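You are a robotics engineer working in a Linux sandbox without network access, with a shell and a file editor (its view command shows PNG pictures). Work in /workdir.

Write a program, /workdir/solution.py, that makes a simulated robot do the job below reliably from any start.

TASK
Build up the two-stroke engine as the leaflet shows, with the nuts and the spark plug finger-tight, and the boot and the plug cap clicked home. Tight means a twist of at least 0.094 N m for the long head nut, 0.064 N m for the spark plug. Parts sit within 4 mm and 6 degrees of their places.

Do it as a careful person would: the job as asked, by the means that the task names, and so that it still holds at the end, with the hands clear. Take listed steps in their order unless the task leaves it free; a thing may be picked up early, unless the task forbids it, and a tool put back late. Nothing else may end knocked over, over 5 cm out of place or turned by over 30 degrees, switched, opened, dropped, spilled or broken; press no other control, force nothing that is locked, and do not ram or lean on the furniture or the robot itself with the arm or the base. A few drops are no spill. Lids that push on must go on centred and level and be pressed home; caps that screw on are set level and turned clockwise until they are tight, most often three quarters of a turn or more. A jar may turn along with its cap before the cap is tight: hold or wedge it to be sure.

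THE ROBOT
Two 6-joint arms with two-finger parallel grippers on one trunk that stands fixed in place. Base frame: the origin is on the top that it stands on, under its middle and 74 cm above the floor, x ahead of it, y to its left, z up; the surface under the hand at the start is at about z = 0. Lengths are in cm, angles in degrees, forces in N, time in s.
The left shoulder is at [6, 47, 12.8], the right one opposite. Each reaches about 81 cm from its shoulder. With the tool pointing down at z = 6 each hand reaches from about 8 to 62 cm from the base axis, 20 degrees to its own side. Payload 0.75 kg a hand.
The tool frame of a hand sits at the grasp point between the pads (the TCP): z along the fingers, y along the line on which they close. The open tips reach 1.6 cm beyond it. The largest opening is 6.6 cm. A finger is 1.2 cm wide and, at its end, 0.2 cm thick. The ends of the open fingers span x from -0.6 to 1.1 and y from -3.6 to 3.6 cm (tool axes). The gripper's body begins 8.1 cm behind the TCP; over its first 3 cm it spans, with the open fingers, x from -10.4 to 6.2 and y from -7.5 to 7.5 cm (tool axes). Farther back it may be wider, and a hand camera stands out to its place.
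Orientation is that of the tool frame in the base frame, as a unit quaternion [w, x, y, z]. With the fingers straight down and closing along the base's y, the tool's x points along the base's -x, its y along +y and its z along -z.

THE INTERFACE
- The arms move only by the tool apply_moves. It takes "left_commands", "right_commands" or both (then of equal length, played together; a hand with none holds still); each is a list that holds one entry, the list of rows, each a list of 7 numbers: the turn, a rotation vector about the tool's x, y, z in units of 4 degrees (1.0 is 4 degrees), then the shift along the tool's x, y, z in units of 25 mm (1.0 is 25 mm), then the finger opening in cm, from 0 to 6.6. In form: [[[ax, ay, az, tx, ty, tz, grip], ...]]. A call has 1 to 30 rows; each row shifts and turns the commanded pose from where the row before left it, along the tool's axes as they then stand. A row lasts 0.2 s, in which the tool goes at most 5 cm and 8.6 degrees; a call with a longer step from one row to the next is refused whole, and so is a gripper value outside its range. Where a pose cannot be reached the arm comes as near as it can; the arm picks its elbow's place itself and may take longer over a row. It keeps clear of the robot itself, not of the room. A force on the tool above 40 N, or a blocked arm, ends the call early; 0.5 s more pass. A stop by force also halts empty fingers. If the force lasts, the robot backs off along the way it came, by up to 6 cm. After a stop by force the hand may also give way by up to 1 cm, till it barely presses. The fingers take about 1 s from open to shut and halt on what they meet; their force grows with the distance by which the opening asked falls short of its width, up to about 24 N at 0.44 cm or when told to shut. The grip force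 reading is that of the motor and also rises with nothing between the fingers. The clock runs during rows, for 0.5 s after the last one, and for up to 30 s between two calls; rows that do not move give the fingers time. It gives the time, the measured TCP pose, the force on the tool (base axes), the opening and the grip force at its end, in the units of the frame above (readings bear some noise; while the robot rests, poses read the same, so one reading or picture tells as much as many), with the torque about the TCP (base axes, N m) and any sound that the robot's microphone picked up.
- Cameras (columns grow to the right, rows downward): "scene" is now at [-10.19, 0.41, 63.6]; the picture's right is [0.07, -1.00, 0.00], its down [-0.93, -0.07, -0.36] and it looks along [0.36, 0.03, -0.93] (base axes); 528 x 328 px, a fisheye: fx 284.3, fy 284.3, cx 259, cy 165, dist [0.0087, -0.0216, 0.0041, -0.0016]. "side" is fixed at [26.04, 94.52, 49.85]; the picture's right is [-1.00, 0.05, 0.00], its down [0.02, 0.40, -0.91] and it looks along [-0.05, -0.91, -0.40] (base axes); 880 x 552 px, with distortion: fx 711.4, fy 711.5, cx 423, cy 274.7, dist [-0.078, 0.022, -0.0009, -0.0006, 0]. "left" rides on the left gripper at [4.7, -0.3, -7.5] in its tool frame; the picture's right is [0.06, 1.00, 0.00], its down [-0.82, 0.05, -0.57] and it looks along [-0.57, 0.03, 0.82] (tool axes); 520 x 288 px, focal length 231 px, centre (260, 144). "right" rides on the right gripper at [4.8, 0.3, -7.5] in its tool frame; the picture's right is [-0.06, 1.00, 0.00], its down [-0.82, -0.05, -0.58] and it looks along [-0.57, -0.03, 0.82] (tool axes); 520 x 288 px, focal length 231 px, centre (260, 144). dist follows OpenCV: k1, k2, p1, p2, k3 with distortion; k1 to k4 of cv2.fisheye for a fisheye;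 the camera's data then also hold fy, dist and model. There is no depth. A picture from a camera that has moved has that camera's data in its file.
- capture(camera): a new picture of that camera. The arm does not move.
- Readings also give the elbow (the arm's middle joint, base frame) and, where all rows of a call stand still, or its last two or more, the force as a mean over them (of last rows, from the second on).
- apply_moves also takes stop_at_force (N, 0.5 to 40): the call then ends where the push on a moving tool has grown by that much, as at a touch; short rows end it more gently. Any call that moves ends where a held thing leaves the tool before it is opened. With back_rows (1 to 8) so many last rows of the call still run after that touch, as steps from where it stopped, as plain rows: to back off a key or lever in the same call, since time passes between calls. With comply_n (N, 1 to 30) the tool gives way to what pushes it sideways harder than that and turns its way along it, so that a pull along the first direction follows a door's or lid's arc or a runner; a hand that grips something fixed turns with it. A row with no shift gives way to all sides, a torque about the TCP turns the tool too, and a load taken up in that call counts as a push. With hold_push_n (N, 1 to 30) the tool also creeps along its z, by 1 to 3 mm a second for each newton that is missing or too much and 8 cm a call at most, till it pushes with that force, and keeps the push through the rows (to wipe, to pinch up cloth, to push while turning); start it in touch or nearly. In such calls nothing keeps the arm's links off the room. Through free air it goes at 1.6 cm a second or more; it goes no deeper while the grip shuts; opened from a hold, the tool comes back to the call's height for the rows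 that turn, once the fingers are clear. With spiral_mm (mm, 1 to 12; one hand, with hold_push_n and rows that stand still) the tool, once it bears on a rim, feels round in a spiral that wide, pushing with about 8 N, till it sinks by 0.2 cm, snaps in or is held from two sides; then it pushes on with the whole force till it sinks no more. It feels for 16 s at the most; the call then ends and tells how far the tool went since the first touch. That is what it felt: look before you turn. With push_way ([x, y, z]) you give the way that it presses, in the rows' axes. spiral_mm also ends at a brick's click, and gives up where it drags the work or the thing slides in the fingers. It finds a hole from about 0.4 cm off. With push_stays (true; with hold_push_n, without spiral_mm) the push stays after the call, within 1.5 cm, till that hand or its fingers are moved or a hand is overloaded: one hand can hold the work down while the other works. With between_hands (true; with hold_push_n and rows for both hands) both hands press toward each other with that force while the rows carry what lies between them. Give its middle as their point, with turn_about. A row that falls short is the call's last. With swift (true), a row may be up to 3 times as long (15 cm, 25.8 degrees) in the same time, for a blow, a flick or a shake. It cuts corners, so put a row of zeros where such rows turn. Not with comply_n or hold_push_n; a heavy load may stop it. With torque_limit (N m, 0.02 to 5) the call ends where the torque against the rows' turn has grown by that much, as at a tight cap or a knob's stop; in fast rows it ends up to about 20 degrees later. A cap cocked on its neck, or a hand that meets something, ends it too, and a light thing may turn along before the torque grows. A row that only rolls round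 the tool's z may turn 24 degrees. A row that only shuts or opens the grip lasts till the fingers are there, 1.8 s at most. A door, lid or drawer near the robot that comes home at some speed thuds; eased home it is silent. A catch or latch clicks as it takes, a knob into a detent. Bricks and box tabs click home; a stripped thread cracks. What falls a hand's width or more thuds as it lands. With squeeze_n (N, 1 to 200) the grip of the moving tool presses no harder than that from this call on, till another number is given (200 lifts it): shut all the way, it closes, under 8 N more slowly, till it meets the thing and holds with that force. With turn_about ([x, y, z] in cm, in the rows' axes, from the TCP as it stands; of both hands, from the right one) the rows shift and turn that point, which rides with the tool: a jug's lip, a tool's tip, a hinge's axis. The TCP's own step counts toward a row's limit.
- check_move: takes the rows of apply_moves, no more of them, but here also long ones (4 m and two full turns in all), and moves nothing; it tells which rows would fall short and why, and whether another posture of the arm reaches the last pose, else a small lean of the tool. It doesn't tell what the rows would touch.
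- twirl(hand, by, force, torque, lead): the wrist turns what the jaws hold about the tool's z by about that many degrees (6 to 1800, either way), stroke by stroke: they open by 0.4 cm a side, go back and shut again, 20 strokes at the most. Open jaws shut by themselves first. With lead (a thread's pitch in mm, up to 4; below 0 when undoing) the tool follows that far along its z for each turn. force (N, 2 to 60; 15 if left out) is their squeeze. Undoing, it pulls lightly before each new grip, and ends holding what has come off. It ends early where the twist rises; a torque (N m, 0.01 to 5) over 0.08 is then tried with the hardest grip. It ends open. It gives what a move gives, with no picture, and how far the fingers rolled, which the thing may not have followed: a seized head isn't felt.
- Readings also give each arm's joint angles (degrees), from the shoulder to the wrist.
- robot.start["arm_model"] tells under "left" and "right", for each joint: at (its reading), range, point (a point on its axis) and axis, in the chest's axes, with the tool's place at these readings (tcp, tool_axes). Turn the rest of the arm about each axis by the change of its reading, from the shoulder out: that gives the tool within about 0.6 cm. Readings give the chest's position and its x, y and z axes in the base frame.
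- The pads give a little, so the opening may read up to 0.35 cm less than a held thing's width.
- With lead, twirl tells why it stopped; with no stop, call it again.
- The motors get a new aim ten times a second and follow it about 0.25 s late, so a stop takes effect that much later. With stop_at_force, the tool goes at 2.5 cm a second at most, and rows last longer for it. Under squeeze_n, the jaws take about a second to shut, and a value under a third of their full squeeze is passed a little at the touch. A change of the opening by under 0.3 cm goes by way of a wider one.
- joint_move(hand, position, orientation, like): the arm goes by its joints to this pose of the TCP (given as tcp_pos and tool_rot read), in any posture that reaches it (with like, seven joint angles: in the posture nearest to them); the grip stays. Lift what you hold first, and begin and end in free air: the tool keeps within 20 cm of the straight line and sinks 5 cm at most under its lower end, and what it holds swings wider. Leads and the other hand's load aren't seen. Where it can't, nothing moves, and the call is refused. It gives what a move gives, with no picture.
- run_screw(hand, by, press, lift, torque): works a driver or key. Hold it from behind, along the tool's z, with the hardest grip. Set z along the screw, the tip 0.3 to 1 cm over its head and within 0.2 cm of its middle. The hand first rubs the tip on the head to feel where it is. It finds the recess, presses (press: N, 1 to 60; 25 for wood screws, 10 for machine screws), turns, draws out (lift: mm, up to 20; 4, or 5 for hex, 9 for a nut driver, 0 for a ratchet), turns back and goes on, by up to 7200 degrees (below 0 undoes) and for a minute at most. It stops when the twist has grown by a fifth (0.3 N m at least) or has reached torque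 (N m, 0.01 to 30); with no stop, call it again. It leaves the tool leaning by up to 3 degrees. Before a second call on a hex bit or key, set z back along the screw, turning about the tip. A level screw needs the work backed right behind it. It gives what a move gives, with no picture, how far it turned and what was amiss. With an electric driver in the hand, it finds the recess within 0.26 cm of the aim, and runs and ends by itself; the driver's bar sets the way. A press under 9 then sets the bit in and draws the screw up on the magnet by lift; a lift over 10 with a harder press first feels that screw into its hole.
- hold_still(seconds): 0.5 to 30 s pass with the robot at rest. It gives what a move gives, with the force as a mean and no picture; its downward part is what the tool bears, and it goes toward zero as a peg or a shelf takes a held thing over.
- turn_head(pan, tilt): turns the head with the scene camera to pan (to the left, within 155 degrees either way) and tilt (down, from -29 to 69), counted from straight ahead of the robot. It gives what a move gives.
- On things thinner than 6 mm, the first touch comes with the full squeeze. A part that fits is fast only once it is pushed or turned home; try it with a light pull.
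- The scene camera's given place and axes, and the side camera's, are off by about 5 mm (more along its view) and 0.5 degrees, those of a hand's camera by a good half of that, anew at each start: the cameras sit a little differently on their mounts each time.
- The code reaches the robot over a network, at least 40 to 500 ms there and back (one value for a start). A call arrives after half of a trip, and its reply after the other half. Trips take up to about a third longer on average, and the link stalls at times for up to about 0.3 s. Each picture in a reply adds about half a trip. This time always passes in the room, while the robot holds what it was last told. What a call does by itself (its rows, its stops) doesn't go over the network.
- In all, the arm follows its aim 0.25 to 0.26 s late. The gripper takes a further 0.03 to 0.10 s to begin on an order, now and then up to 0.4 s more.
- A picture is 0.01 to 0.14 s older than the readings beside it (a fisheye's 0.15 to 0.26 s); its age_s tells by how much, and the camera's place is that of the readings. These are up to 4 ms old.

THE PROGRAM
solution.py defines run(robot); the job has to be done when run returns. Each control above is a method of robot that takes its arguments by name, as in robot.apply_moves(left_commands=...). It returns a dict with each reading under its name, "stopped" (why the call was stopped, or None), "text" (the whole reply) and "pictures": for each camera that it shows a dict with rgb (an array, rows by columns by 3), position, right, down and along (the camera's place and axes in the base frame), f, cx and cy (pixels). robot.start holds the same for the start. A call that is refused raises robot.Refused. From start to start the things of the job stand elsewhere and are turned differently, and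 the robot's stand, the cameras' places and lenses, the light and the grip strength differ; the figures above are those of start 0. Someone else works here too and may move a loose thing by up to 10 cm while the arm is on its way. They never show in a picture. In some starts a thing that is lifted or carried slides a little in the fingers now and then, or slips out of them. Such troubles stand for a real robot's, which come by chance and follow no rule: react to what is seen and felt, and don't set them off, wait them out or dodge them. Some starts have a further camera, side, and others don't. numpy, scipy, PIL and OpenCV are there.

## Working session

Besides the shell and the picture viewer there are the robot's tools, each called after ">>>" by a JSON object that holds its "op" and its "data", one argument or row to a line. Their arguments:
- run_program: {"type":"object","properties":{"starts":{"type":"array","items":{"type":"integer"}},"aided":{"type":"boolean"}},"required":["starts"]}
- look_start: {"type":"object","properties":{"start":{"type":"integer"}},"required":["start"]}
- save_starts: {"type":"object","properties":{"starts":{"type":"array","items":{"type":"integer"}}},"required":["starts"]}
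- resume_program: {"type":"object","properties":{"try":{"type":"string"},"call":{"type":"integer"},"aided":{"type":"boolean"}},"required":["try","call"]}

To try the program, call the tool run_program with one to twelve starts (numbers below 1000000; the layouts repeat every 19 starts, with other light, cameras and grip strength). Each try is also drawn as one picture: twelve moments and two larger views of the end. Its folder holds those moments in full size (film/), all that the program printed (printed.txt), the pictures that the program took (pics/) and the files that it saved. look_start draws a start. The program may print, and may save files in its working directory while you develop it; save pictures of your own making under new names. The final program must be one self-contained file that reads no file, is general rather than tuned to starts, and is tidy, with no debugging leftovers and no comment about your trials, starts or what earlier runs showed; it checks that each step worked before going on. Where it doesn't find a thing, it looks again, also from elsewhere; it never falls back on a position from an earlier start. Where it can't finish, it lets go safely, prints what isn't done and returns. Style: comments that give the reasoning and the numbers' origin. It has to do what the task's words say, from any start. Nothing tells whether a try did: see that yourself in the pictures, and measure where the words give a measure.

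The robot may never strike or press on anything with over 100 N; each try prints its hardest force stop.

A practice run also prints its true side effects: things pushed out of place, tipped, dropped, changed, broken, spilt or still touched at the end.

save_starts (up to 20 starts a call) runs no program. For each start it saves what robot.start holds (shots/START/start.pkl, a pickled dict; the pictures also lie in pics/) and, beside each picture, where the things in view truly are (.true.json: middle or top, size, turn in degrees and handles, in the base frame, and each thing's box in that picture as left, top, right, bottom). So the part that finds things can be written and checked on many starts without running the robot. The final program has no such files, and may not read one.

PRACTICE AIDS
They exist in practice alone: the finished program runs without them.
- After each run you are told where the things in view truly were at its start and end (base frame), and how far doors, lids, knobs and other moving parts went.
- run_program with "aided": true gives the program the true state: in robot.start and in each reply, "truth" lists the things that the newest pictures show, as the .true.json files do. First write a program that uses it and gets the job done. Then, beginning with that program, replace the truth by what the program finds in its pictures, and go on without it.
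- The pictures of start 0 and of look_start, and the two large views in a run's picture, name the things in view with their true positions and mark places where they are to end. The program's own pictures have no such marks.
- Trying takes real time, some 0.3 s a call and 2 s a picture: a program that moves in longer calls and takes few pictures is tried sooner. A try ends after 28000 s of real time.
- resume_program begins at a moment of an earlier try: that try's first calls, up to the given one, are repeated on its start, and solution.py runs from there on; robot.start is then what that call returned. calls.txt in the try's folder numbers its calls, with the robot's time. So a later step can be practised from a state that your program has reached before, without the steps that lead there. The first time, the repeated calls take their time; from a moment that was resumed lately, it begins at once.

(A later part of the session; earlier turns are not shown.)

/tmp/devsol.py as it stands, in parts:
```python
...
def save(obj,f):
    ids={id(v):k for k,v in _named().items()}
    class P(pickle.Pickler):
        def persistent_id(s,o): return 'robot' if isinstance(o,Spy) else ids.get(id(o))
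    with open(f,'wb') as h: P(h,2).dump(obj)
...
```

>>> {"op": "run_program", "data": {
  "starts": [229,231,234,238,239,241,245,228,235,236,243,230],
  "aided": false
}}

```text
start 229: the program ran to its end; ended at 1720 s after 763 calls; force stops 0; side effects: none; picture: runs/021_start229/film.png
truly, at the start (base frame, cm): green base gasket middle [23.5, 31.5, 2.0], turned -90.0 degrees; finned cylinder barrel middle [44.7, 17.0, 4.0], turned 92.0 degrees; copper head gasket middle [35.0, 31.5, 2.0], turned -90.0 degrees; cylinder head middle [41.6, -34.1, 2.3], turned 50.0 degrees; thick head washer middle [22.0, -16.0, 2.0], turned -90.0 degrees; thick head washer middle [22.0, -21.0, 2.0], turned -90.0 degrees; thick head washer middle [22.0, -26.0, 2.0], turned -90.0 degrees; thick head washer middle [22.0, -31.0, 2.0], turned -90.0 degrees; reed valve block middle [27.0, 49.9, 2.4], turned 1.0 degrees; long head nut middle [20.4, 10.5, 2.1], turned 105.0 degrees; long head nut middle [11.7, -15.2, 1.2], turned 41.0 degrees; long head nut middle [16.0, -36.7, 1.2], turned 166.0 degrees; long head nut middle [27.6, -12.1, 2.1], turned 138.0 degrees; spark plug middle [39.5, -2.3, 4.3], turned 119.0 degrees; red plug cap middle [17.8, -19.8, 3.6], turned 89.0 degrees; rubber inlet boot middle [9.0, 15.4, 1.6], turned 34.0 degrees
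truly, at the end (base frame, cm): green base gasket middle [29.6, 1.5, 11.4], turned 91.0 degrees; finned cylinder barrel middle [29.6, 0.7, 14.7], turned -90.0 degrees; copper head gasket middle [29.6, 1.5, 18.1], turned -91.0 degrees; cylinder head middle [29.6, 1.6, 19.6], turned -91.0 degrees; thick head washer middle [31.7, 4.1, 21.1], turned -166.0 degrees; thick head washer middle [27.4, -1.0, 21.1], turned -110.0 degrees; thick head washer middle [31.7, -1.1, 21.1], turned 167.0 degrees; thick head washer middle [27.5, 4.0, 21.1], turned 57.0 degrees; reed valve block middle [29.5, 9.8, 8.7], turned 90.0 degrees; long head nut middle [27.5, -1.0, 22.4], turned 83.0 degrees; long head nut middle [31.7, 4.0, 22.4], turned 25.0 degrees; long head nut middle [31.7, -1.0, 22.4], turned 49.0 degrees; long head nut middle [27.5, 4.0, 22.4], turned 30.0 degrees; spark plug middle [29.6, 1.6, 23.1], turned 143.0 degrees; red plug cap middle [29.6, 1.6, 25.3], turned -162.0 degrees; rubber inlet boot middle [29.5, 9.8, 11.5], turned -86.0 degrees
nut: tight after 2217 degrees
nut: tight after 2217 degrees
nut: tight after 2239 degrees
nut: tight after 2265 degrees
spark plug: tight after 1449 degrees
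The engine is built up.

start 231: the program ran to its end; ended at 1832 s after 840 calls; force stops 0; side effects: none; picture: runs/021_start231/film.png
truly, at the start (base frame, cm): green base gasket middle [28.5, 26.5, 2.0], turned -90.0 degrees; finned cylinder barrel middle [46.8, 7.8, 4.2], turned -108.0 degrees; copper head gasket middle [40.0, 26.5, 2.0], turned -90.0 degrees; cylinder head middle [45.8, -44.6, 2.0], turned -137.0 degrees; thick head washer middle [27.0, -21.0, 2.0], turned -90.0 degrees; thick head washer middle [27.0, -26.0, 2.0], turned -90.0 degrees; thick head washer middle [27.0, -31.0, 2.0], turned -90.0 degrees; thick head washer middle [27.0, -36.0, 2.0], turned -90.0 degrees; reed valve block middle [20.6, 17.6, 2.4], turned 160.0 degrees; long head nut middle [31.0, -34.3, 2.1], turned 75.0 degrees; long head nut middle [17.0, -32.5, 1.2], turned -120.0 degrees; long head nut middle [50.3, -16.7, 0.7], turned 89.0 degrees; long head nut middle [6.5, -29.1, 1.2], turned -124.0 degrees; spark plug middle [29.8, -46.2, 3.4], turned -162.0 degrees; red plug cap middle [49.7, -23.0, 2.7], turned 30.0 degrees; rubber inlet boot middle [36.7, 36.1, 2.0], turned 140.0 degrees
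truly, at the end (base frame, cm): green base gasket middle [34.2, -3.8, 11.4], turned -90.0 degrees; finned cylinder barrel middle [34.1, -4.6, 14.7], turned -90.0 degrees; copper head gasket middle [34.2, -3.8, 18.1], turned -90.0 degrees; cylinder head middle [34.3, -3.9, 19.6], turned -90.0 degrees; thick head washer middle [36.3, -1.4, 21.1], turned -174.0 degrees; thick head washer middle [32.1, -6.4, 21.1], turned 29.0 degrees; thick head washer middle [36.3, -6.3, 21.1], turned -99.0 degrees; thick head washer middle [32.2, -1.4, 21.1], turned -177.0 degrees; reed valve block middle [34.2, 4.6, 8.7], turned 90.0 degrees; long head nut middle [32.1, -1.4, 22.4], turned -121.0 degrees; long head nut middle [36.3, -1.4, 22.4], turned 65.0 degrees; long head nut middle [36.3, -6.4, 22.4], turned 140.0 degrees; long head nut middle [32.1, -6.4, 22.4], turned 0.0 degrees; spark plug middle [34.3, -3.9, 23.1], turned -60.0 degrees; red plug cap middle [34.3, -3.9, 25.3], turned -42.0 degrees; rubber inlet boot middle [34.2, 4.6, 11.5], turned -150.0 degrees
nut: tight after 2217 degrees
nut: tight after 2218 degrees
nut: tight after 2214 degrees
nut: it is not where it was
nut: tight after 2217 degrees
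spark plug: tight after 1506 degrees
The engine is built up.

start 234: the program ran to its end; ended at 1660 s after 752 calls; force stops 0; side effects: none; picture: runs/021_start234/film.png
truly, at the start (base frame, cm): green base gasket middle [28.5, 36.5, 2.0], turned -90.0 degrees; finned cylinder barrel middle [37.7, 25.8, 4.2], turned 18.0 degrees; copper head gasket middle [40.0, 36.5, 2.0], turned -90.0 degrees; cylinder head middle [19.3, -25.3, 2.0], turned 126.0 degrees; thick head washer middle [27.0, -11.0, 2.0], turned -90.0 degrees; thick head washer middle [27.0, -16.0, 2.0], turned -90.0 degrees; thick head washer middle [27.0, -21.0, 2.0], turned -90.0 degrees; thick head washer middle [27.0, -26.0, 2.0], turned -90.0 degrees; reed valve block middle [26.7, 48.8, 2.1], turned -173.0 degrees; long head nut middle [44.0, -39.8, 1.2], turned 154.0 degrees; long head nut middle [50.7, -1.5, 1.2], turned 70.0 degrees; long head nut middle [32.7, -12.5, 2.1], turned 52.0 degrees; long head nut middle [48.1, -15.0, 2.1], turned 89.0 degrees; spark plug middle [46.6, -1.1, 4.3], turned 76.0 degrees; red plug cap middle [51.9, -32.6, 2.7], turned -1.0 degrees; rubber inlet boot middle [24.1, 16.1, 2.5], turned -158.0 degrees
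truly, at the end (base frame, cm): green base gasket middle [34.3, 6.8, 11.4], turned -90.0 degrees; finned cylinder barrel middle [34.4, 6.0, 14.7], turned -90.0 degrees; copper head gasket middle [34.4, 6.7, 18.1], turned -90.0 degrees; cylinder head middle [34.4, 6.8, 19.6], turned 90.0 degrees; thick head washer middle [36.4, 9.2, 21.1], turned -156.0 degrees; thick head washer middle [32.2, 4.3, 21.1], turned -125.0 degrees; thick head washer middle [36.5, 4.2, 21.1], turned -177.0 degrees; thick head washer middle [32.2, 9.2, 21.1], turned -151.0 degrees; reed valve block middle [34.4, 15.1, 8.7], turned 90.0 degrees; long head nut middle [36.4, 9.2, 22.4], turned -131.0 degrees; long head nut middle [36.4, 4.2, 22.4], turned 99.0 degrees; long head nut middle [32.2, 9.2, 22.4], turned -36.0 degrees; long head nut middle [32.2, 4.2, 22.4], turned 15.0 degrees; spark plug middle [34.4, 6.8, 23.1], turned 102.0 degrees; red plug cap middle [34.4, 6.8, 25.3], turned 105.0 degrees; rubber inlet boot middle [34.4, 15.1, 11.5], turned 155.0 degrees
barrel: it is not where it was
nut: tight after 2218 degrees
nut: tight after 2218 degrees
nut: tight after 2218 degrees
nut: tight after 2218 degrees
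spark plug: tight after 1476 degrees
The engine is built up.

start 238: the program ran to its end; ended at 1708 s after 736 calls; force stops 0; side effects: none; picture: runs/021_start238/film.png
truly, at the start (base frame, cm): green base gasket middle [23.5, 31.5, 2.0], turned -90.0 degrees; finned cylinder barrel middle [46.6, 32.6, 3.8], turned 5.0 degrees; copper head gasket middle [35.0, 31.5, 2.0], turned -90.0 degrees; cylinder head middle [41.7, -18.5, 2.3], turned 136.0 degrees; thick head washer middle [22.0, -16.0, 2.0], turned -90.0 degrees; thick head washer middle [22.0, -21.0, 2.0], turned -90.0 degrees; thick head washer middle [22.0, -26.0, 2.0], turned -90.0 degrees; thick head washer middle [22.0, -31.0, 2.0], turned -90.0 degrees; reed valve block middle [20.3, 16.5, 2.6], turned -159.0 degrees; long head nut middle [33.6, -32.9, 2.1], turned 125.0 degrees; long head nut middle [18.3, 8.4, 2.1], turned -1.0 degrees; long head nut middle [37.3, -32.8, 2.1], turned -70.0 degrees; long head nut middle [19.6, -36.2, 2.1], turned -45.0 degrees; spark plug middle [12.5, -13.5, 0.8], turned -50.0 degrees; red plug cap middle [17.8, -20.6, 3.6], turned 53.0 degrees; rubber inlet boot middle [43.0, 10.1, 2.5], turned 104.0 degrees
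truly, at the end (base frame, cm): green base gasket middle [29.2, 1.7, 11.4], turned 90.0 degrees; finned cylinder barrel middle [29.3, 0.9, 14.7], turned -90.0 degrees; copper head gasket middle [29.3, 1.5, 18.1], turned -91.0 degrees; cylinder head middle [29.4, 1.7, 19.6], turned 90.0 degrees; thick head washer middle [31.4, 4.1, 21.1], turned 31.0 degrees; thick head washer middle [27.2, -0.9, 21.1], turned -135.0 degrees; thick head washer middle [31.4, -1.0, 21.1], turned 165.0 degrees; thick head washer middle [27.3, 4.0, 21.1], turned 69.0 degrees; reed valve block middle [29.3, 10.0, 8.7], turned -90.0 degrees; long head nut middle [31.4, -0.9, 22.4], turned -68.0 degrees; long head nut middle [31.4, 4.1, 22.4], turned -94.0 degrees; long head nut middle [27.2, 4.1, 22.4], turned 151.0 degrees; long head nut middle [27.2, -0.9, 22.4], turned 64.0 degrees; spark plug middle [29.4, 1.7, 23.2], turned -168.0 degrees; red plug cap middle [29.4, 1.7, 25.3], turned 160.0 degrees; rubber inlet boot middle [29.3, 10.0, 11.5], turned 168.0 degrees
nut: tight after 2210 degrees
nut: tight after 2218 degrees
nut: tight after 2218 degrees
nut: tight after 2237 degrees
spark plug: tight after 1450 degrees
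The engine is built up.

start 239: the program ran to its end; ended at 1769 s after 727 calls; force stops 0; side effects: none; picture: runs/021_start239/film.png
truly, at the start (base frame, cm): green base gasket middle [28.5, 36.5, 2.0], turned -90.0 degrees; finned cylinder barrel middle [18.2, 31.1, 3.7], turned 109.0 degrees; copper head gasket middle [40.0, 36.5, 2.0], turned -90.0 degrees; cylinder head middle [15.7, -4.2, 1.4], turned 21.0 degrees; thick head washer middle [27.0, -11.0, 2.0], turned -90.0 degrees; thick head washer middle [27.0, -16.0, 2.0], turned -90.0 degrees; thick head washer middle [27.0, -21.0, 2.0], turned -90.0 degrees; thick head washer middle [27.0, -26.0, 2.0], turned -90.0 degrees; reed valve block middle [31.2, 46.2, 2.4], turned 59.0 degrees; long head nut middle [50.4, -14.1, 1.2], turned 72.0 degrees; long head nut middle [45.3, -19.9, 2.1], turned -88.0 degrees; long head nut middle [8.2, -18.6, 1.2], turned 146.0 degrees; long head nut middle [44.0, -35.3, 1.2], turned 25.0 degrees; spark plug middle [44.5, -23.0, 4.3], turned -105.0 degrees; red plug cap middle [52.6, -26.2, 2.7], turned -8.0 degrees; rubber inlet boot middle [51.3, 21.8, 1.6], turned 83.0 degrees
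truly, at the end (base frame, cm): green base gasket middle [34.3, 6.7, 11.4], turned -90.0 degrees; finned cylinder barrel middle [34.5, 5.8, 14.7], turned -90.0 degrees; copper head gasket middle [34.3, 6.6, 18.1], turned -91.0 degrees; cylinder head middle [34.5, 6.6, 19.6], turned -90.0 degrees; thick head washer middle [36.5, 9.1, 21.1], turned -172.0 degrees; thick head washer middle [32.3, 4.2, 21.1], turned -22.0 degrees; thick head washer middle [36.5, 4.1, 21.1], turned -122.0 degrees; thick head washer middle [32.3, 9.1, 21.1], turned -134.0 degrees; reed valve block middle [34.3, 15.0, 8.7], turned -90.0 degrees; long head nut middle [32.3, 9.1, 22.4], turned -51.0 degrees; long head nut middle [36.5, 4.1, 22.4], turned -68.0 degrees; long head nut middle [32.3, 4.1, 22.4], turned -98.0 degrees; long head nut middle [36.5, 9.1, 22.4], turned -6.0 degrees; spark plug middle [34.5, 6.6, 23.1], turned 0.0 degrees; red plug cap middle [34.5, 6.6, 25.3], turned 78.0 degrees; rubber inlet boot middle [34.3, 15.0, 11.5], turned 13.0 degrees
nut: tight after 2218 degrees
nut: tight after 2198 degrees
nut: tight after 2198 degrees
nut: tight after 2258 degrees
spark plug: tight after 1507 degrees
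The engine is built up.

start 241: the program ran to its end; ended at 1967 s after 790 calls; force stops 0; side effects: none; picture: runs/021_start241/film.png
truly, at the start (base frame, cm): green base gasket middle [28.5, 36.5, 2.0], turned -90.0 degrees; finned cylinder barrel middle [48.1, 11.7, 4.2], turned -68.0 degrees; copper head gasket middle [40.0, 36.5, 2.0], turned -90.0 degrees; cylinder head middle [40.5, -40.3, 1.4], turned 81.0 degrees; thick head washer middle [27.0, -11.0, 2.0], turned -90.0 degrees; thick head washer middle [27.0, -16.0, 2.0], turned -90.0 degrees; thick head washer middle [27.0, -21.0, 2.0], turned -90.0 degrees; thick head washer middle [27.0, -26.0, 2.0], turned -90.0 degrees; reed valve block middle [24.5, 23.4, 3.3], turned 21.0 degrees; long head nut middle [5.9, -18.7, 1.2], turned 141.0 degrees; long head nut middle [20.9, -12.5, 1.2], turned 126.0 degrees; long head nut middle [20.6, -9.1, 0.7], turned -90.0 degrees; long head nut middle [44.5, -22.0, 2.1], turned -62.0 degrees; spark plug middle [54.7, -22.8, 0.8], turned -80.0 degrees; red plug cap middle [24.2, -4.5, 3.6], turned -109.0 degrees; rubber inlet boot middle [13.8, 18.5, 1.6], turned 34.0 degrees
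truly, at the end (base frame, cm): green base gasket middle [34.3, 6.6, 11.4], turned -90.0 degrees; finned cylinder barrel middle [34.3, 5.9, 14.7], turned -90.0 degrees; copper head gasket middle [34.3, 6.8, 18.1], turned -91.0 degrees; cylinder head middle [34.4, 6.8, 19.6], turned 90.0 degrees; thick head washer middle [36.5, 9.1, 21.1], turned 171.0 degrees; thick head washer middle [32.2, 4.2, 21.1], turned 158.0 degrees; thick head washer middle [36.4, 4.1, 21.1], turned -75.0 degrees; thick head washer middle [32.3, 9.2, 21.1], turned 72.0 degrees; reed valve block middle [34.4, 15.0, 8.7], turned -90.0 degrees; long head nut middle [32.3, 9.2, 22.4], turned 51.0 degrees; long head nut middle [36.5, 9.2, 22.4], turned 27.0 degrees; long head nut middle [36.4, 4.2, 22.4], turned -57.0 degrees; long head nut middle [32.2, 4.2, 22.4], turned -162.0 degrees; spark plug middle [34.4, 6.8, 23.1], turned -6.0 degrees; red plug cap middle [34.4, 6.8, 25.3], turned 171.0 degrees; rubber inlet boot middle [34.4, 15.0, 11.5], turned -180.0 degrees
nut: tight after 2218 degrees
nut: it is not where it was
nut: tight after 2217 degrees
nut: tight after 2232 degrees
nut: tight after 2218 degrees
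spark plug: tight after 1449 degrees
The engine is built up.

start 245: the program ran to its end; ended at 1762 s after 827 calls; force stops 0; side effects: none; picture: runs/021_start245/film.png
truly, at the start (base frame, cm): green base gasket middle [28.5, 26.5, 2.0], turned -90.0 degrees; finned cylinder barrel middle [51.1, 26.5, 3.8], turned -50.0 degrees; copper head gasket middle [40.0, 26.5, 2.0], turned -90.0 degrees; cylinder head middle [36.2, -43.5, 2.0], turned 174.0 degrees; thick head washer middle [27.0, -21.0, 2.0], turned -90.0 degrees; thick head washer middle [27.0, -26.0, 2.0], turned -90.0 degrees; thick head washer middle [27.0, -31.0, 2.0], turned -90.0 degrees; thick head washer middle [27.0, -36.0, 2.0], turned -90.0 degrees; reed valve block middle [51.4, 9.0, 2.1], turned -92.0 degrees; long head nut middle [52.1, -33.6, 1.2], turned -4.0 degrees; long head nut middle [46.9, -12.9, 2.1], turned -117.0 degrees; long head nut middle [23.1, -2.6, 2.1], turned -102.0 degrees; long head nut middle [48.2, -6.0, 2.1], turned 133.0 degrees; spark plug middle [21.0, -43.7, 3.4], turned 118.0 degrees; red plug cap middle [29.7, -17.3, 3.6], turned 165.0 degrees; rubber inlet boot middle [21.1, -17.8, 2.1], turned 37.0 degrees
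truly, at the end (base frame, cm): green base gasket middle [34.3, -3.7, 11.4], turned -90.0 degrees; finned cylinder barrel middle [34.3, -4.6, 14.7], turned -90.0 degrees; copper head gasket middle [34.2, -3.7, 18.1], turned -90.0 degrees; cylinder head middle [34.3, -3.8, 19.6], turned 90.0 degrees; thick head washer middle [36.4, -1.3, 21.1], turned -92.0 degrees; thick head washer middle [32.3, -6.2, 21.1], turned -1.0 degrees; thick head washer middle [36.5, -6.3, 21.1], turned 107.0 degrees; reed valve block middle [34.4, 4.6, 8.7], turned -90.0 degrees; long head nut middle [32.2, -6.3, 22.4], turned -150.0 degrees; long head nut middle [36.4, -6.2, 22.4], turned 119.0 degrees; long head nut middle [36.4, -1.2, 22.4], turned 139.0 degrees; long head nut middle [32.2, -1.3, 22.4], turned 121.0 degrees; spark plug middle [34.3, -3.8, 23.1], turned -84.0 degrees; red plug cap middle [34.3, -3.8, 25.3], turned 84.0 degrees; rubber inlet boot middle [34.4, 4.6, 11.5], turned -146.0 degrees
truly, parts that move: oil drum pump crank turns from 0 (shut) to 340 (open) degrees: 0 at the start, 0 to 0 on the way, 0 at the end
nut: the right arm stopped: out of reach
nut: tight after 2190 degrees
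nut: tight after 2217 degrees
nut: tight after 2218 degrees
nut: tight after 2217 degrees
spark plug: tight after 1408 degrees
The engine is built up.

start 228: the program ran to its end; ended at 1739 s after 728 calls; force stops 0; side effects: none; picture: runs/021_start228/film.png
truly, at the start (base frame, cm): green base gasket middle [13.5, 31.5, 2.0], turned -90.0 degrees; finned cylinder barrel middle [26.0, 19.7, 4.2], turned -90.0 degrees; copper head gasket middle [25.0, 31.5, 2.0], turned -90.0 degrees; cylinder head middle [33.9, -17.1, 2.2], turned 92.0 degrees; thick head washer middle [12.0, -16.0, 2.0], turned -90.0 degrees; thick head washer middle [12.0, -21.0, 2.0], turned -90.0 degrees; thick head washer middle [12.0, -26.0, 2.0], turned -90.0 degrees; reed valve block middle [4.4, 19.1, 2.4], turned -33.0 degrees; long head nut middle [29.7, -5.3, 2.1], turned -34.0 degrees; long head nut middle [32.3, -33.6, 2.1], turned -29.0 degrees; long head nut middle [32.3, 1.4, 2.1], turned 21.0 degrees; long head nut middle [29.8, -45.1, 1.2], turned -26.0 degrees; spark plug middle [27.5, -22.0, 4.3], turned -5.0 degrees; red plug cap middle [24.9, -40.3, 2.7], turned -144.0 degrees; rubber inlet boot middle [36.4, 16.1, 1.6], turned 97.0 degrees; engine leaflet middle [48.9, -2.0, 13.3], turned -89.0 degrees
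truly, at the end (base frame, cm): green base gasket middle [19.3, 1.8, 11.4], turned 90.0 degrees; finned cylinder barrel middle [19.3, 1.0, 14.7], turned -90.0 degrees; copper head gasket middle [19.4, 1.7, 18.1], turned -90.0 degrees; cylinder head middle [19.3, 1.6, 19.6], turned -91.0 degrees; thick head washer middle [21.4, 4.1, 21.1], turned 169.0 degrees; thick head washer middle [17.2, -0.9, 21.1], turned 25.0 degrees; thick head washer middle [21.4, -0.8, 21.1], turned 167.0 degrees; thick head washer middle [17.3, 4.2, 21.1], turned 108.0 degrees; reed valve block middle [19.3, 10.1, 8.7], turned -90.0 degrees; long head nut middle [21.5, 4.1, 22.4], turned -51.0 degrees; long head nut middle [17.3, 4.2, 22.4], turned 132.0 degrees; long head nut middle [17.2, -0.8, 22.4], turned -83.0 degrees; long head nut middle [21.4, -0.9, 22.4], turned 77.0 degrees; spark plug middle [19.3, 1.6, 23.1], turned 136.0 degrees; red plug cap middle [19.3, 1.6, 25.3], turned -160.0 degrees; rubber inlet boot middle [19.3, 10.1, 11.5], turned 47.0 degrees
truly, parts that move: door lever turns from 0 (shut) to 40 (open) degrees: -0 at the start, -0 to -0 on the way, -0 at the end
nut: tight after 2219 degrees
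nut: tight after 2219 degrees
nut: tight after 2238 degrees
nut: tight after 2214 degrees
spark plug: tight after 1502 degrees
The engine is built up.

start 235: the program ran to its end; ended at 1683 s after 700 calls; force stops 0; side effects: none; picture: runs/021_start235/film.png
truly, at the start (base frame, cm): green base gasket middle [23.5, 31.5, 2.0], turned -90.0 degrees; finned cylinder barrel middle [43.0, 22.7, 4.2], turned 97.0 degrees; copper head gasket middle [35.0, 31.5, 2.0], turned -90.0 degrees; cylinder head middle [24.0, -44.6, 1.4], turned -160.0 degrees; thick head washer middle [22.0, -16.0, 2.0], turned -90.0 degrees; thick head washer middle [22.0, -21.0, 2.0], turned -90.0 degrees; thick head washer middle [22.0, -26.0, 2.0], turned -90.0 degrees; thick head washer middle [22.0, -31.0, 2.0], turned -90.0 degrees; reed valve block middle [15.9, 27.2, 2.4], turned -28.0 degrees; long head nut middle [39.4, -20.3, 2.1], turned -103.0 degrees; long head nut middle [31.5, -13.6, 2.1], turned -13.0 degrees; long head nut middle [38.9, 4.1, 2.1], turned 100.0 degrees; long head nut middle [36.7, -12.1, 2.1], turned -126.0 degrees; spark plug middle [46.9, -10.4, 1.6], turned 108.0 degrees; red plug cap middle [48.5, -27.9, 2.7], turned 10.0 degrees; rubber inlet boot middle [42.9, -6.2, 2.5], turned 4.0 degrees
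truly, at the end (base frame, cm): green base gasket middle [29.6, 1.5, 11.4], turned 90.0 degrees; finned cylinder barrel middle [29.5, 0.7, 14.7], turned -91.0 degrees; copper head gasket middle [29.5, 1.7, 18.1], turned -91.0 degrees; cylinder head middle [29.6, 1.6, 19.6], turned 89.0 degrees; thick head washer middle [31.6, 4.0, 21.1], turned 27.0 degrees; thick head washer middle [27.3, -0.9, 21.1], turned 87.0 degrees; thick head washer middle [31.6, -1.0, 21.1], turned 78.0 degrees; thick head washer middle [27.4, 4.1, 21.1], turned 147.0 degrees; reed valve block middle [29.7, 10.0, 8.7], turned 89.0 degrees; long head nut middle [27.4, 4.1, 22.4], turned -72.0 degrees; long head nut middle [31.6, -1.0, 22.4], turned -6.0 degrees; long head nut middle [31.6, 4.0, 22.4], turned 156.0 degrees; long head nut middle [27.4, -0.9, 22.4], turned 53.0 degrees; spark plug middle [29.6, 1.6, 23.1], turned -108.0 degrees; red plug cap middle [29.6, 1.6, 25.3], turned -66.0 degrees; rubber inlet boot middle [29.7, 10.0, 11.5], turned -72.0 degrees
nut: tight after 2212 degrees
nut: tight after 2197 degrees
nut: tight after 2213 degrees
nut: tight after 2199 degrees
spark plug: tight after 1537 degrees
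The engine is built up.

start 236: the program ran to its end; ended at 1797 s after 775 calls; force stops 0; side effects: none; picture: runs/021_start236/film.png
truly, at the start (base frame, cm): green base gasket middle [28.5, 36.5, 2.0], turned -90.0 degrees; finned cylinder barrel middle [42.6, 27.9, 4.2], turned -3.0 degrees; copper head gasket middle [40.0, 36.5, 2.0], turned -90.0 degrees; cylinder head middle [45.7, -38.7, 1.4], turned 105.0 degrees; thick head washer middle [27.0, -11.0, 2.0], turned -90.0 degrees; thick head washer middle [27.0, -16.0, 2.0], turned -90.0 degrees; thick head washer middle [27.0, -21.0, 2.0], turned -90.0 degrees; thick head washer middle [27.0, -26.0, 2.0], turned -90.0 degrees; reed valve block middle [18.3, 30.3, 2.4], turned 101.0 degrees; long head nut middle [43.1, -28.5, 2.1], turned -57.0 degrees; long head nut middle [43.6, -8.2, 2.1], turned -88.0 degrees; long head nut middle [35.5, -11.3, 2.1], turned -23.0 degrees; long head nut middle [14.6, -7.8, 1.2], turned 17.0 degrees; spark plug middle [22.9, -10.6, 4.3], turned 147.0 degrees; red plug cap middle [6.8, -19.3, 2.7], turned -174.0 degrees; rubber inlet boot middle [44.8, 6.1, 2.5], turned 154.0 degrees
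truly, at the end (base frame, cm): green base gasket middle [34.5, 6.7, 11.4], turned -90.0 degrees; finned cylinder barrel middle [34.5, 5.9, 14.7], turned -90.0 degrees; copper head gasket middle [34.4, 6.6, 18.1], turned -90.0 degrees; cylinder head middle [34.6, 6.5, 19.6], turned 89.0 degrees; thick head washer middle [36.6, 9.2, 21.1], turned 179.0 degrees; thick head washer middle [32.4, 4.1, 21.1], turned -52.0 degrees; thick head washer middle [36.7, 4.1, 21.1], turned 126.0 degrees; thick head washer middle [32.5, 9.1, 21.1], turned -118.0 degrees; reed valve block middle [34.6, 15.0, 8.7], turned -88.0 degrees; long head nut middle [32.5, 9.1, 22.4], turned -58.0 degrees; long head nut middle [36.7, 4.1, 22.4], turned 161.0 degrees; long head nut middle [32.5, 4.1, 22.4], turned -23.0 degrees; long head nut middle [36.7, 9.1, 22.4], turned 58.0 degrees; spark plug middle [34.6, 6.5, 23.1], turned 101.0 degrees; red plug cap middle [34.6, 6.5, 25.3], turned -178.0 degrees; rubber inlet boot middle [34.6, 15.0, 11.5], turned 139.0 degrees
nut: tight after 2218 degrees
nut: tight after 2215 degrees
nut: it is not where it was
nut: no grip can be found
nut: tight after 2220 degrees
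nut: tight after 2219 degrees
spark plug: tight after 1455 degrees
The engine is built up.

start 243: the program ran to its end; ended at 1933 s after 813 calls; force stops 0; side effects: none; picture: runs/021_start243/film.png
truly, at the start (base frame, cm): green base gasket middle [28.5, 36.5, 2.0], turned -90.0 degrees; finned cylinder barrel middle [41.0, 24.7, 4.2], turned -90.0 degrees; copper head gasket middle [40.0, 36.5, 2.0], turned -90.0 degrees; cylinder head middle [37.0, -30.4, 2.3], turned -96.0 degrees; thick head washer middle [27.0, -11.0, 2.0], turned -90.0 degrees; thick head washer middle [27.0, -16.0, 2.0], turned -90.0 degrees; thick head washer middle [27.0, -21.0, 2.0], turned -90.0 degrees; thick head washer middle [27.0, -26.0, 2.0], turned -90.0 degrees; reed valve block middle [18.3, 37.5, 2.1], turned 96.0 degrees; long head nut middle [44.7, -7.6, 2.1], turned 107.0 degrees; long head nut middle [23.5, -13.3, 2.1], turned 7.0 degrees; long head nut middle [39.6, -21.0, 2.1], turned -70.0 degrees; long head nut middle [43.1, -29.8, 2.1], turned -138.0 degrees; spark plug middle [50.6, -15.7, 3.4], turned -144.0 degrees; red plug cap middle [20.3, -23.4, 2.7], turned -131.0 degrees; rubber inlet boot middle [50.1, 16.1, 2.0], turned 88.0 degrees
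truly, at the end (base frame, cm): green base gasket middle [34.4, 6.6, 11.4], turned -90.0 degrees; finned cylinder barrel middle [34.5, 5.8, 14.7], turned -90.0 degrees; copper head gasket middle [34.4, 6.6, 18.1], turned -90.0 degrees; cylinder head middle [34.5, 6.5, 19.6], turned 90.0 degrees; thick head washer middle [36.6, 9.0, 21.1], turned -155.0 degrees; thick head washer middle [32.3, 4.0, 21.1], turned 139.0 degrees; thick head washer middle [36.6, 3.9, 21.1], turned 173.0 degrees; thick head washer middle [32.3, 9.0, 21.1], turned -159.0 degrees; reed valve block middle [34.5, 14.9, 8.7], turned -90.0 degrees; long head nut middle [32.4, 4.0, 22.4], turned 120.0 degrees; long head nut middle [36.6, 9.0, 22.4], turned -56.0 degrees; long head nut middle [32.4, 9.0, 22.4], turned 10.0 degrees; long head nut middle [36.6, 4.0, 22.4], turned -179.0 degrees; spark plug middle [34.5, 6.5, 23.1], turned -20.0 degrees; red plug cap middle [34.5, 6.5, 25.3], turned 32.0 degrees; rubber inlet boot middle [34.5, 14.9, 11.5], turned -2.0 degrees
reed block: the left arm stopped: out of reach
nut: the left arm stopped: stopped in row 7 (left hand): the held thing left the tool; the commanded pose is now the measured one
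nut: tight after 2218 degrees
nut: tight after 2217 degrees
nut: tight after 2218 degrees
nut: the jaws closed to 2.18 cm
nut: tight after 2237 degrees
spark plug: tight after 1450 degrees
The engine is built up.

start 230: the program ran to its end; ended at 1741 s after 743 calls; force stops 0; side effects: none; picture: runs/021_start230/film.png
truly, at the start (base frame, cm): green base gasket middle [13.5, 31.5, 2.0], turned -90.0 degrees; finned cylinder barrel middle [31.8, 1.0, 4.2], turned 90.0 degrees; copper head gasket middle [25.0, 31.5, 2.0], turned -90.0 degrees; cylinder head middle [33.2, -24.0, 2.3], turned 99.0 degrees; thick head washer middle [12.0, -16.0, 2.0], turned -90.0 degrees; thick head washer middle [12.0, -21.0, 2.0], turned -90.0 degrees; thick head washer middle [12.0, -26.0, 2.0], turned -90.0 degrees; thick head washer middle [12.0, -31.0, 2.0], turned -90.0 degrees; reed valve block middle [31.9, 17.4, 3.3], turned -40.0 degrees; long head nut middle [10.1, 1.3, 2.1], turned 109.0 degrees; long head nut middle [5.8, -15.6, 1.2], turned -135.0 degrees; long head nut middle [9.0, -29.0, 2.1], turned 91.0 degrees; long head nut middle [3.8, -22.8, 1.2], turned -103.0 degrees; spark plug middle [28.8, -10.3, 4.3], turned 73.0 degrees; red plug cap middle [21.0, -31.9, 3.6], turned -34.0 degrees; rubber inlet boot middle [22.7, 16.5, 2.5], turned 124.0 degrees
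truly, at the end (base frame, cm): green base gasket middle [19.3, 1.8, 11.4], turned 91.0 degrees; finned cylinder barrel middle [19.4, 0.9, 14.7], turned -90.0 degrees; copper head gasket middle [19.4, 1.8, 18.1], turned -91.0 degrees; cylinder head middle [19.4, 1.8, 19.6], turned 88.0 degrees; thick head washer middle [21.5, 4.3, 21.1], turned -7.0 degrees; thick head washer middle [17.2, -0.7, 21.1], turned -138.0 degrees; thick head washer middle [21.5, -0.7, 21.1], turned 161.0 degrees; thick head washer middle [17.3, 4.3, 21.1], turned -174.0 degrees; reed valve block middle [19.4, 10.1, 8.7], turned -90.0 degrees; long head nut middle [17.3, 4.2, 22.4], turned 154.0 degrees; long head nut middle [17.3, -0.8, 22.4], turned 116.0 degrees; long head nut middle [21.5, -0.8, 22.4], turned 123.0 degrees; long head nut middle [21.5, 4.2, 22.4], turned -97.0 degrees; spark plug middle [19.4, 1.8, 23.1], turned 89.0 degrees; red plug cap middle [19.4, 1.8, 25.3], turned 135.0 degrees; rubber inlet boot middle [19.4, 10.1, 11.5], turned 90.0 degrees
nut: tight after 2208 degrees
nut: tight after 2199 degrees
nut: it is not where it was
nut: tight after 2198 degrees
nut: tight after 2218 degrees
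spark plug: tight after 1520 degrees
The engine is built up.
```

```bash
cd /workdir; md5sum solution.py dev/final_021.py; wc -l solution.py; ls runs/021_start245 runs/021_start245/film; ls runs/021_start245/pics | tail -60; cat runs/021_start245/printed.txt | tail -60
```

```text
8da946900388b2fcbe3de8df0d5fb8a9  solution.py
8da946900388b2fcbe3de8df0d5fb8a9  dev/final_021.py
2490 solution.py
runs/021_start245:
calls.txt
film
film.png
pics
printed.txt
solution.py

runs/021_start245/film:
00_0s.png
01_54s.png
02_93s.png
03_184s.png
04_295s.png
05_406s.png
06_638s.png
07_836s.png
08_1035s.png
09_1284s.png
10_1500s.png
11_1762s.png
596_right.json
596_right.png
598_right.json
598_right.png
606_right.json
606_right.png
608_right.json
608_right.png
633_right.json
633_right.png
653_right.json
653_right.png
656_right.json
656_right.png
658_right.json
658_right.png
663_right.json
663_right.png
665_right.json
665_right.png
667_right.json
667_right.png
680_right.json
680_right.png
683_right.json
683_right.png
746_right.json
746_right.png
777_right.json
777_right.png
780_right.json
780_right.png
782_right.json
782_right.png
787_right.json
787_right.png
790_right.json
790_right.png
792_right.json
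792_right.png
800_right.json
800_right.png
804_right.json
804_right.png
851_right.json
851_right.png
862_right.json
862_right.png
866_right.json
866_right.png
868_right.json
868_right.png
874_right.json
874_right.png
877_right.json
877_right.png
879_right.json
879_right.png
888_right.json
888_right.png
nut: the right arm stopped: out of reach
nut: tight after 2190 degrees
nut: tight after 2217 degrees
nut: tight after 2218 degrees
nut: tight after 2217 degrees
spark plug: tight after 1408 degrees
The engine is built up.
```

View /workdir/runs/021_start245/film.png

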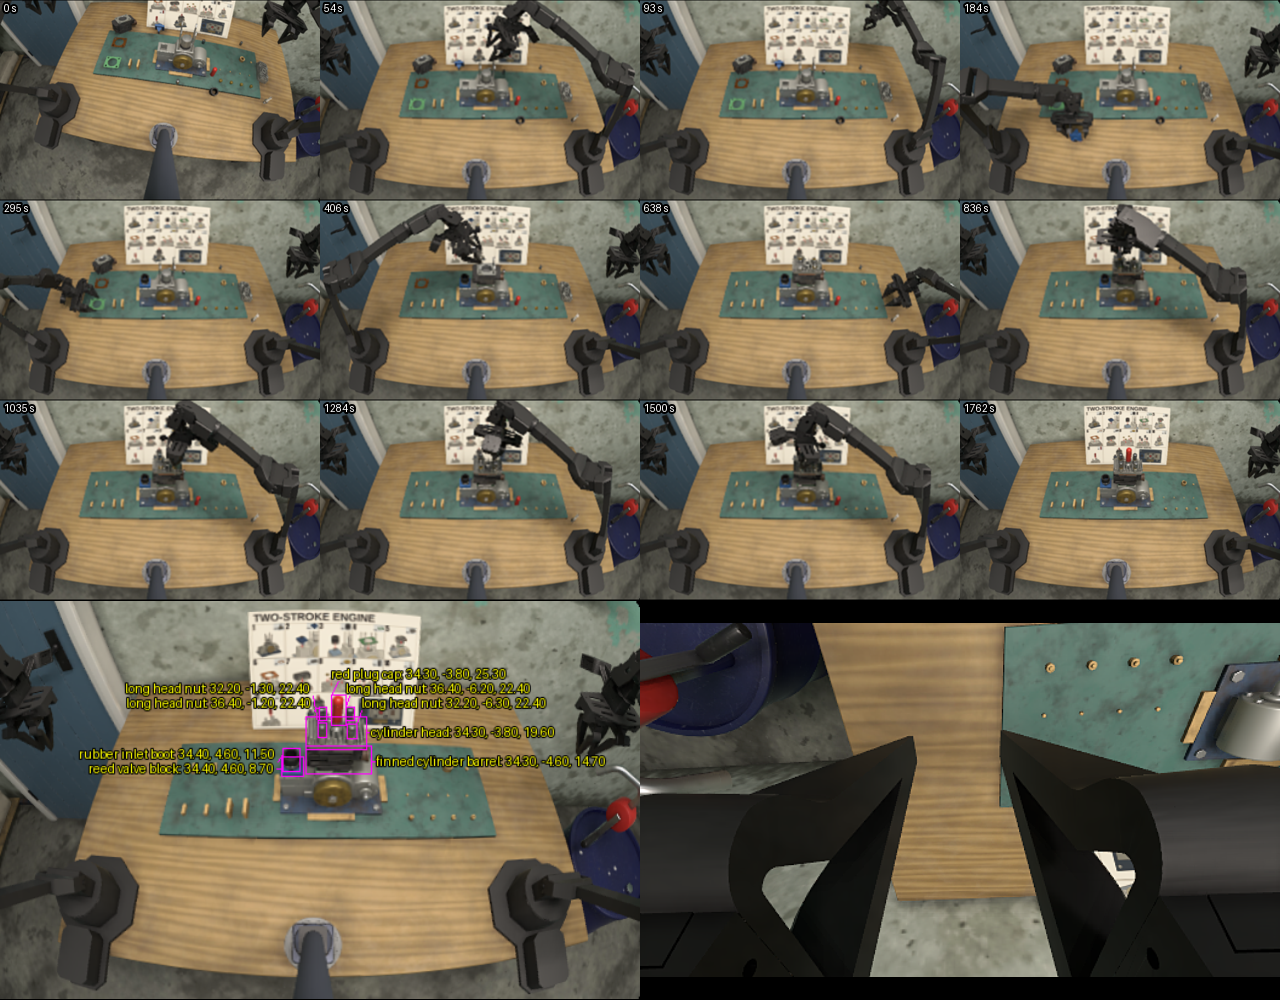

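```bash
cd /workdir; ls runs/021_start245/pics/*.png | xargs -n1 basename | tr '\n' ' '; echo; grep -n "twirl" runs/021_start245/calls.txt | cut -c1-160 | head -40; sed -n 1,5p runs/021_start245/calls.txt | cut -c1-200
```

```text
000_left.png 000_right.png 000_scene.png 000_side.png 007_scene.png 010_left.png 012_left.png 015_left.png 017_left.png 020_left.png 024_right.png 026_right.png 029_right.png 031_right.png 035_right.png 038_right.png 042_left.png 044_left.png 047_left.png 051_right.png 053_right.png 056_right.png 059_right.png 062_right.png 064_right.png 067_right.png 069_right.png 073_left.png 076_left.png 079_left.png 081_left.png 089_left.png 093_left.png 100_left.png 103_left.png 106_left.png 111_left.png 114_left.png 116_left.png 127_left.png 131_right.png 133_right.png 139_right.png 142_right.png 145_right.png 154_right.png 160_left.png 162_left.png 168_left.png 172_left.png 174_left.png 192_left.png 197_left.png 199_left.png 201_left.png 208_left.png 210_left.png 212_left.png 230_left.png 234_left.png 236_left.png 238_left.png 243_left.png 247_left.png 249_left.png 258_left.png 263_right.png 265_right.png 270_right.png 274_right.png 276_right.png 286_right.png 289_right.png 292_right.png 300_right.png 303_right.png 305_right.png 311_right.png 314_right.png 316_right.png 321_right.png 325_right.png 327_right.png 337_right.png 340_right.png 343_right.png 348_right.png 351_right.png 353_right.png 361_right.png 364_right.png 366_right.png 371_right.png 374_right.png 376_right.png 387_right.png 391_left.png 393_left.png 398_left.png 402_left.png 404_left.png 417_left.png 420_right.png 469_right.png 483_right.png 485_right.png 501_left.png 512_left.png 517_right.png 519_right.png 526_right.png 529_right.png 531_right.png 543_right.png 545_right.png 569_right.png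 581_right.png 583_right.png 585_right.png 593_right.png 596_right.png 598_right.png 606_right.png 608_right.png 633_right.png 653_right.png 656_right.png 658_right.png 663_right.png 665_right.png 667_right.png 680_right.png 683_right.png 746_right.png 777_right.png 780_right.png 782_right.png 787_right.png 790_right.png 792_right.png 800_right.png 804_right.png 851_right.png 862_right.png 866_right.png 868_right.png 874_right.png 877_right.png 879_right.png 888_right.png 
1 0.8 s joint_move
2 2.4 s apply_moves
3 3.2 s joint_move
4 5.5 s apply_moves
5 6.7 s turn_head
```

View /workdir/runs/021_start243/film.png

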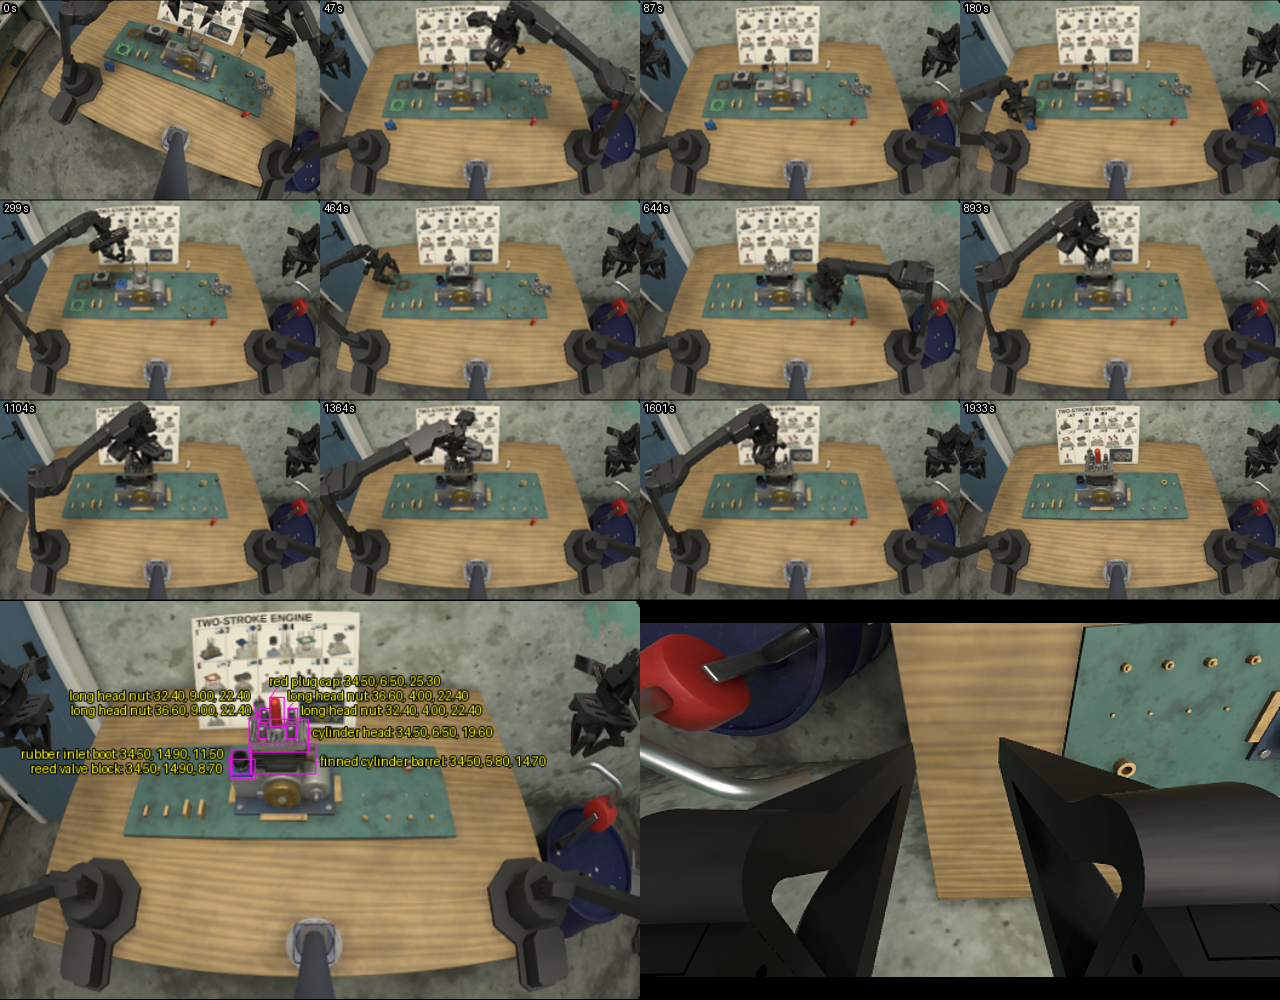

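```bash
cd /workdir; python - <<'E'
from PIL import Image, ImageDraw
d='runs/021_start245/pics/'
names=['292_right','300_right','311_right','337_right','361_right','376_right','387_right','404_left','417_left']
W,H=520,288
im=Image.new('RGB',(W*3,H*3))
for i,n in enumerate(names):
    p=Image.open(d+n+'.png').convert('RGB'); ImageDraw.Draw(p).text((4,4),n,fill=(255,255,0))
    im.paste(p,((i%3)*W,(i//3)*H))
im.save('/tmp/w245.png')
E
cat runs/021_start243/printed.txt
```

```text
reed block: the left arm stopped: out of reach
nut: the left arm stopped: stopped in row 7 (left hand): the held thing left the tool; the commanded pose is now the measured one
nut: tight after 2218 degrees
nut: tight after 2217 degrees
nut: tight after 2218 degrees
nut: the jaws closed to 2.18 cm
nut: tight after 2237 degrees
spark plug: tight after 1450 degrees
The engine is built up.
```

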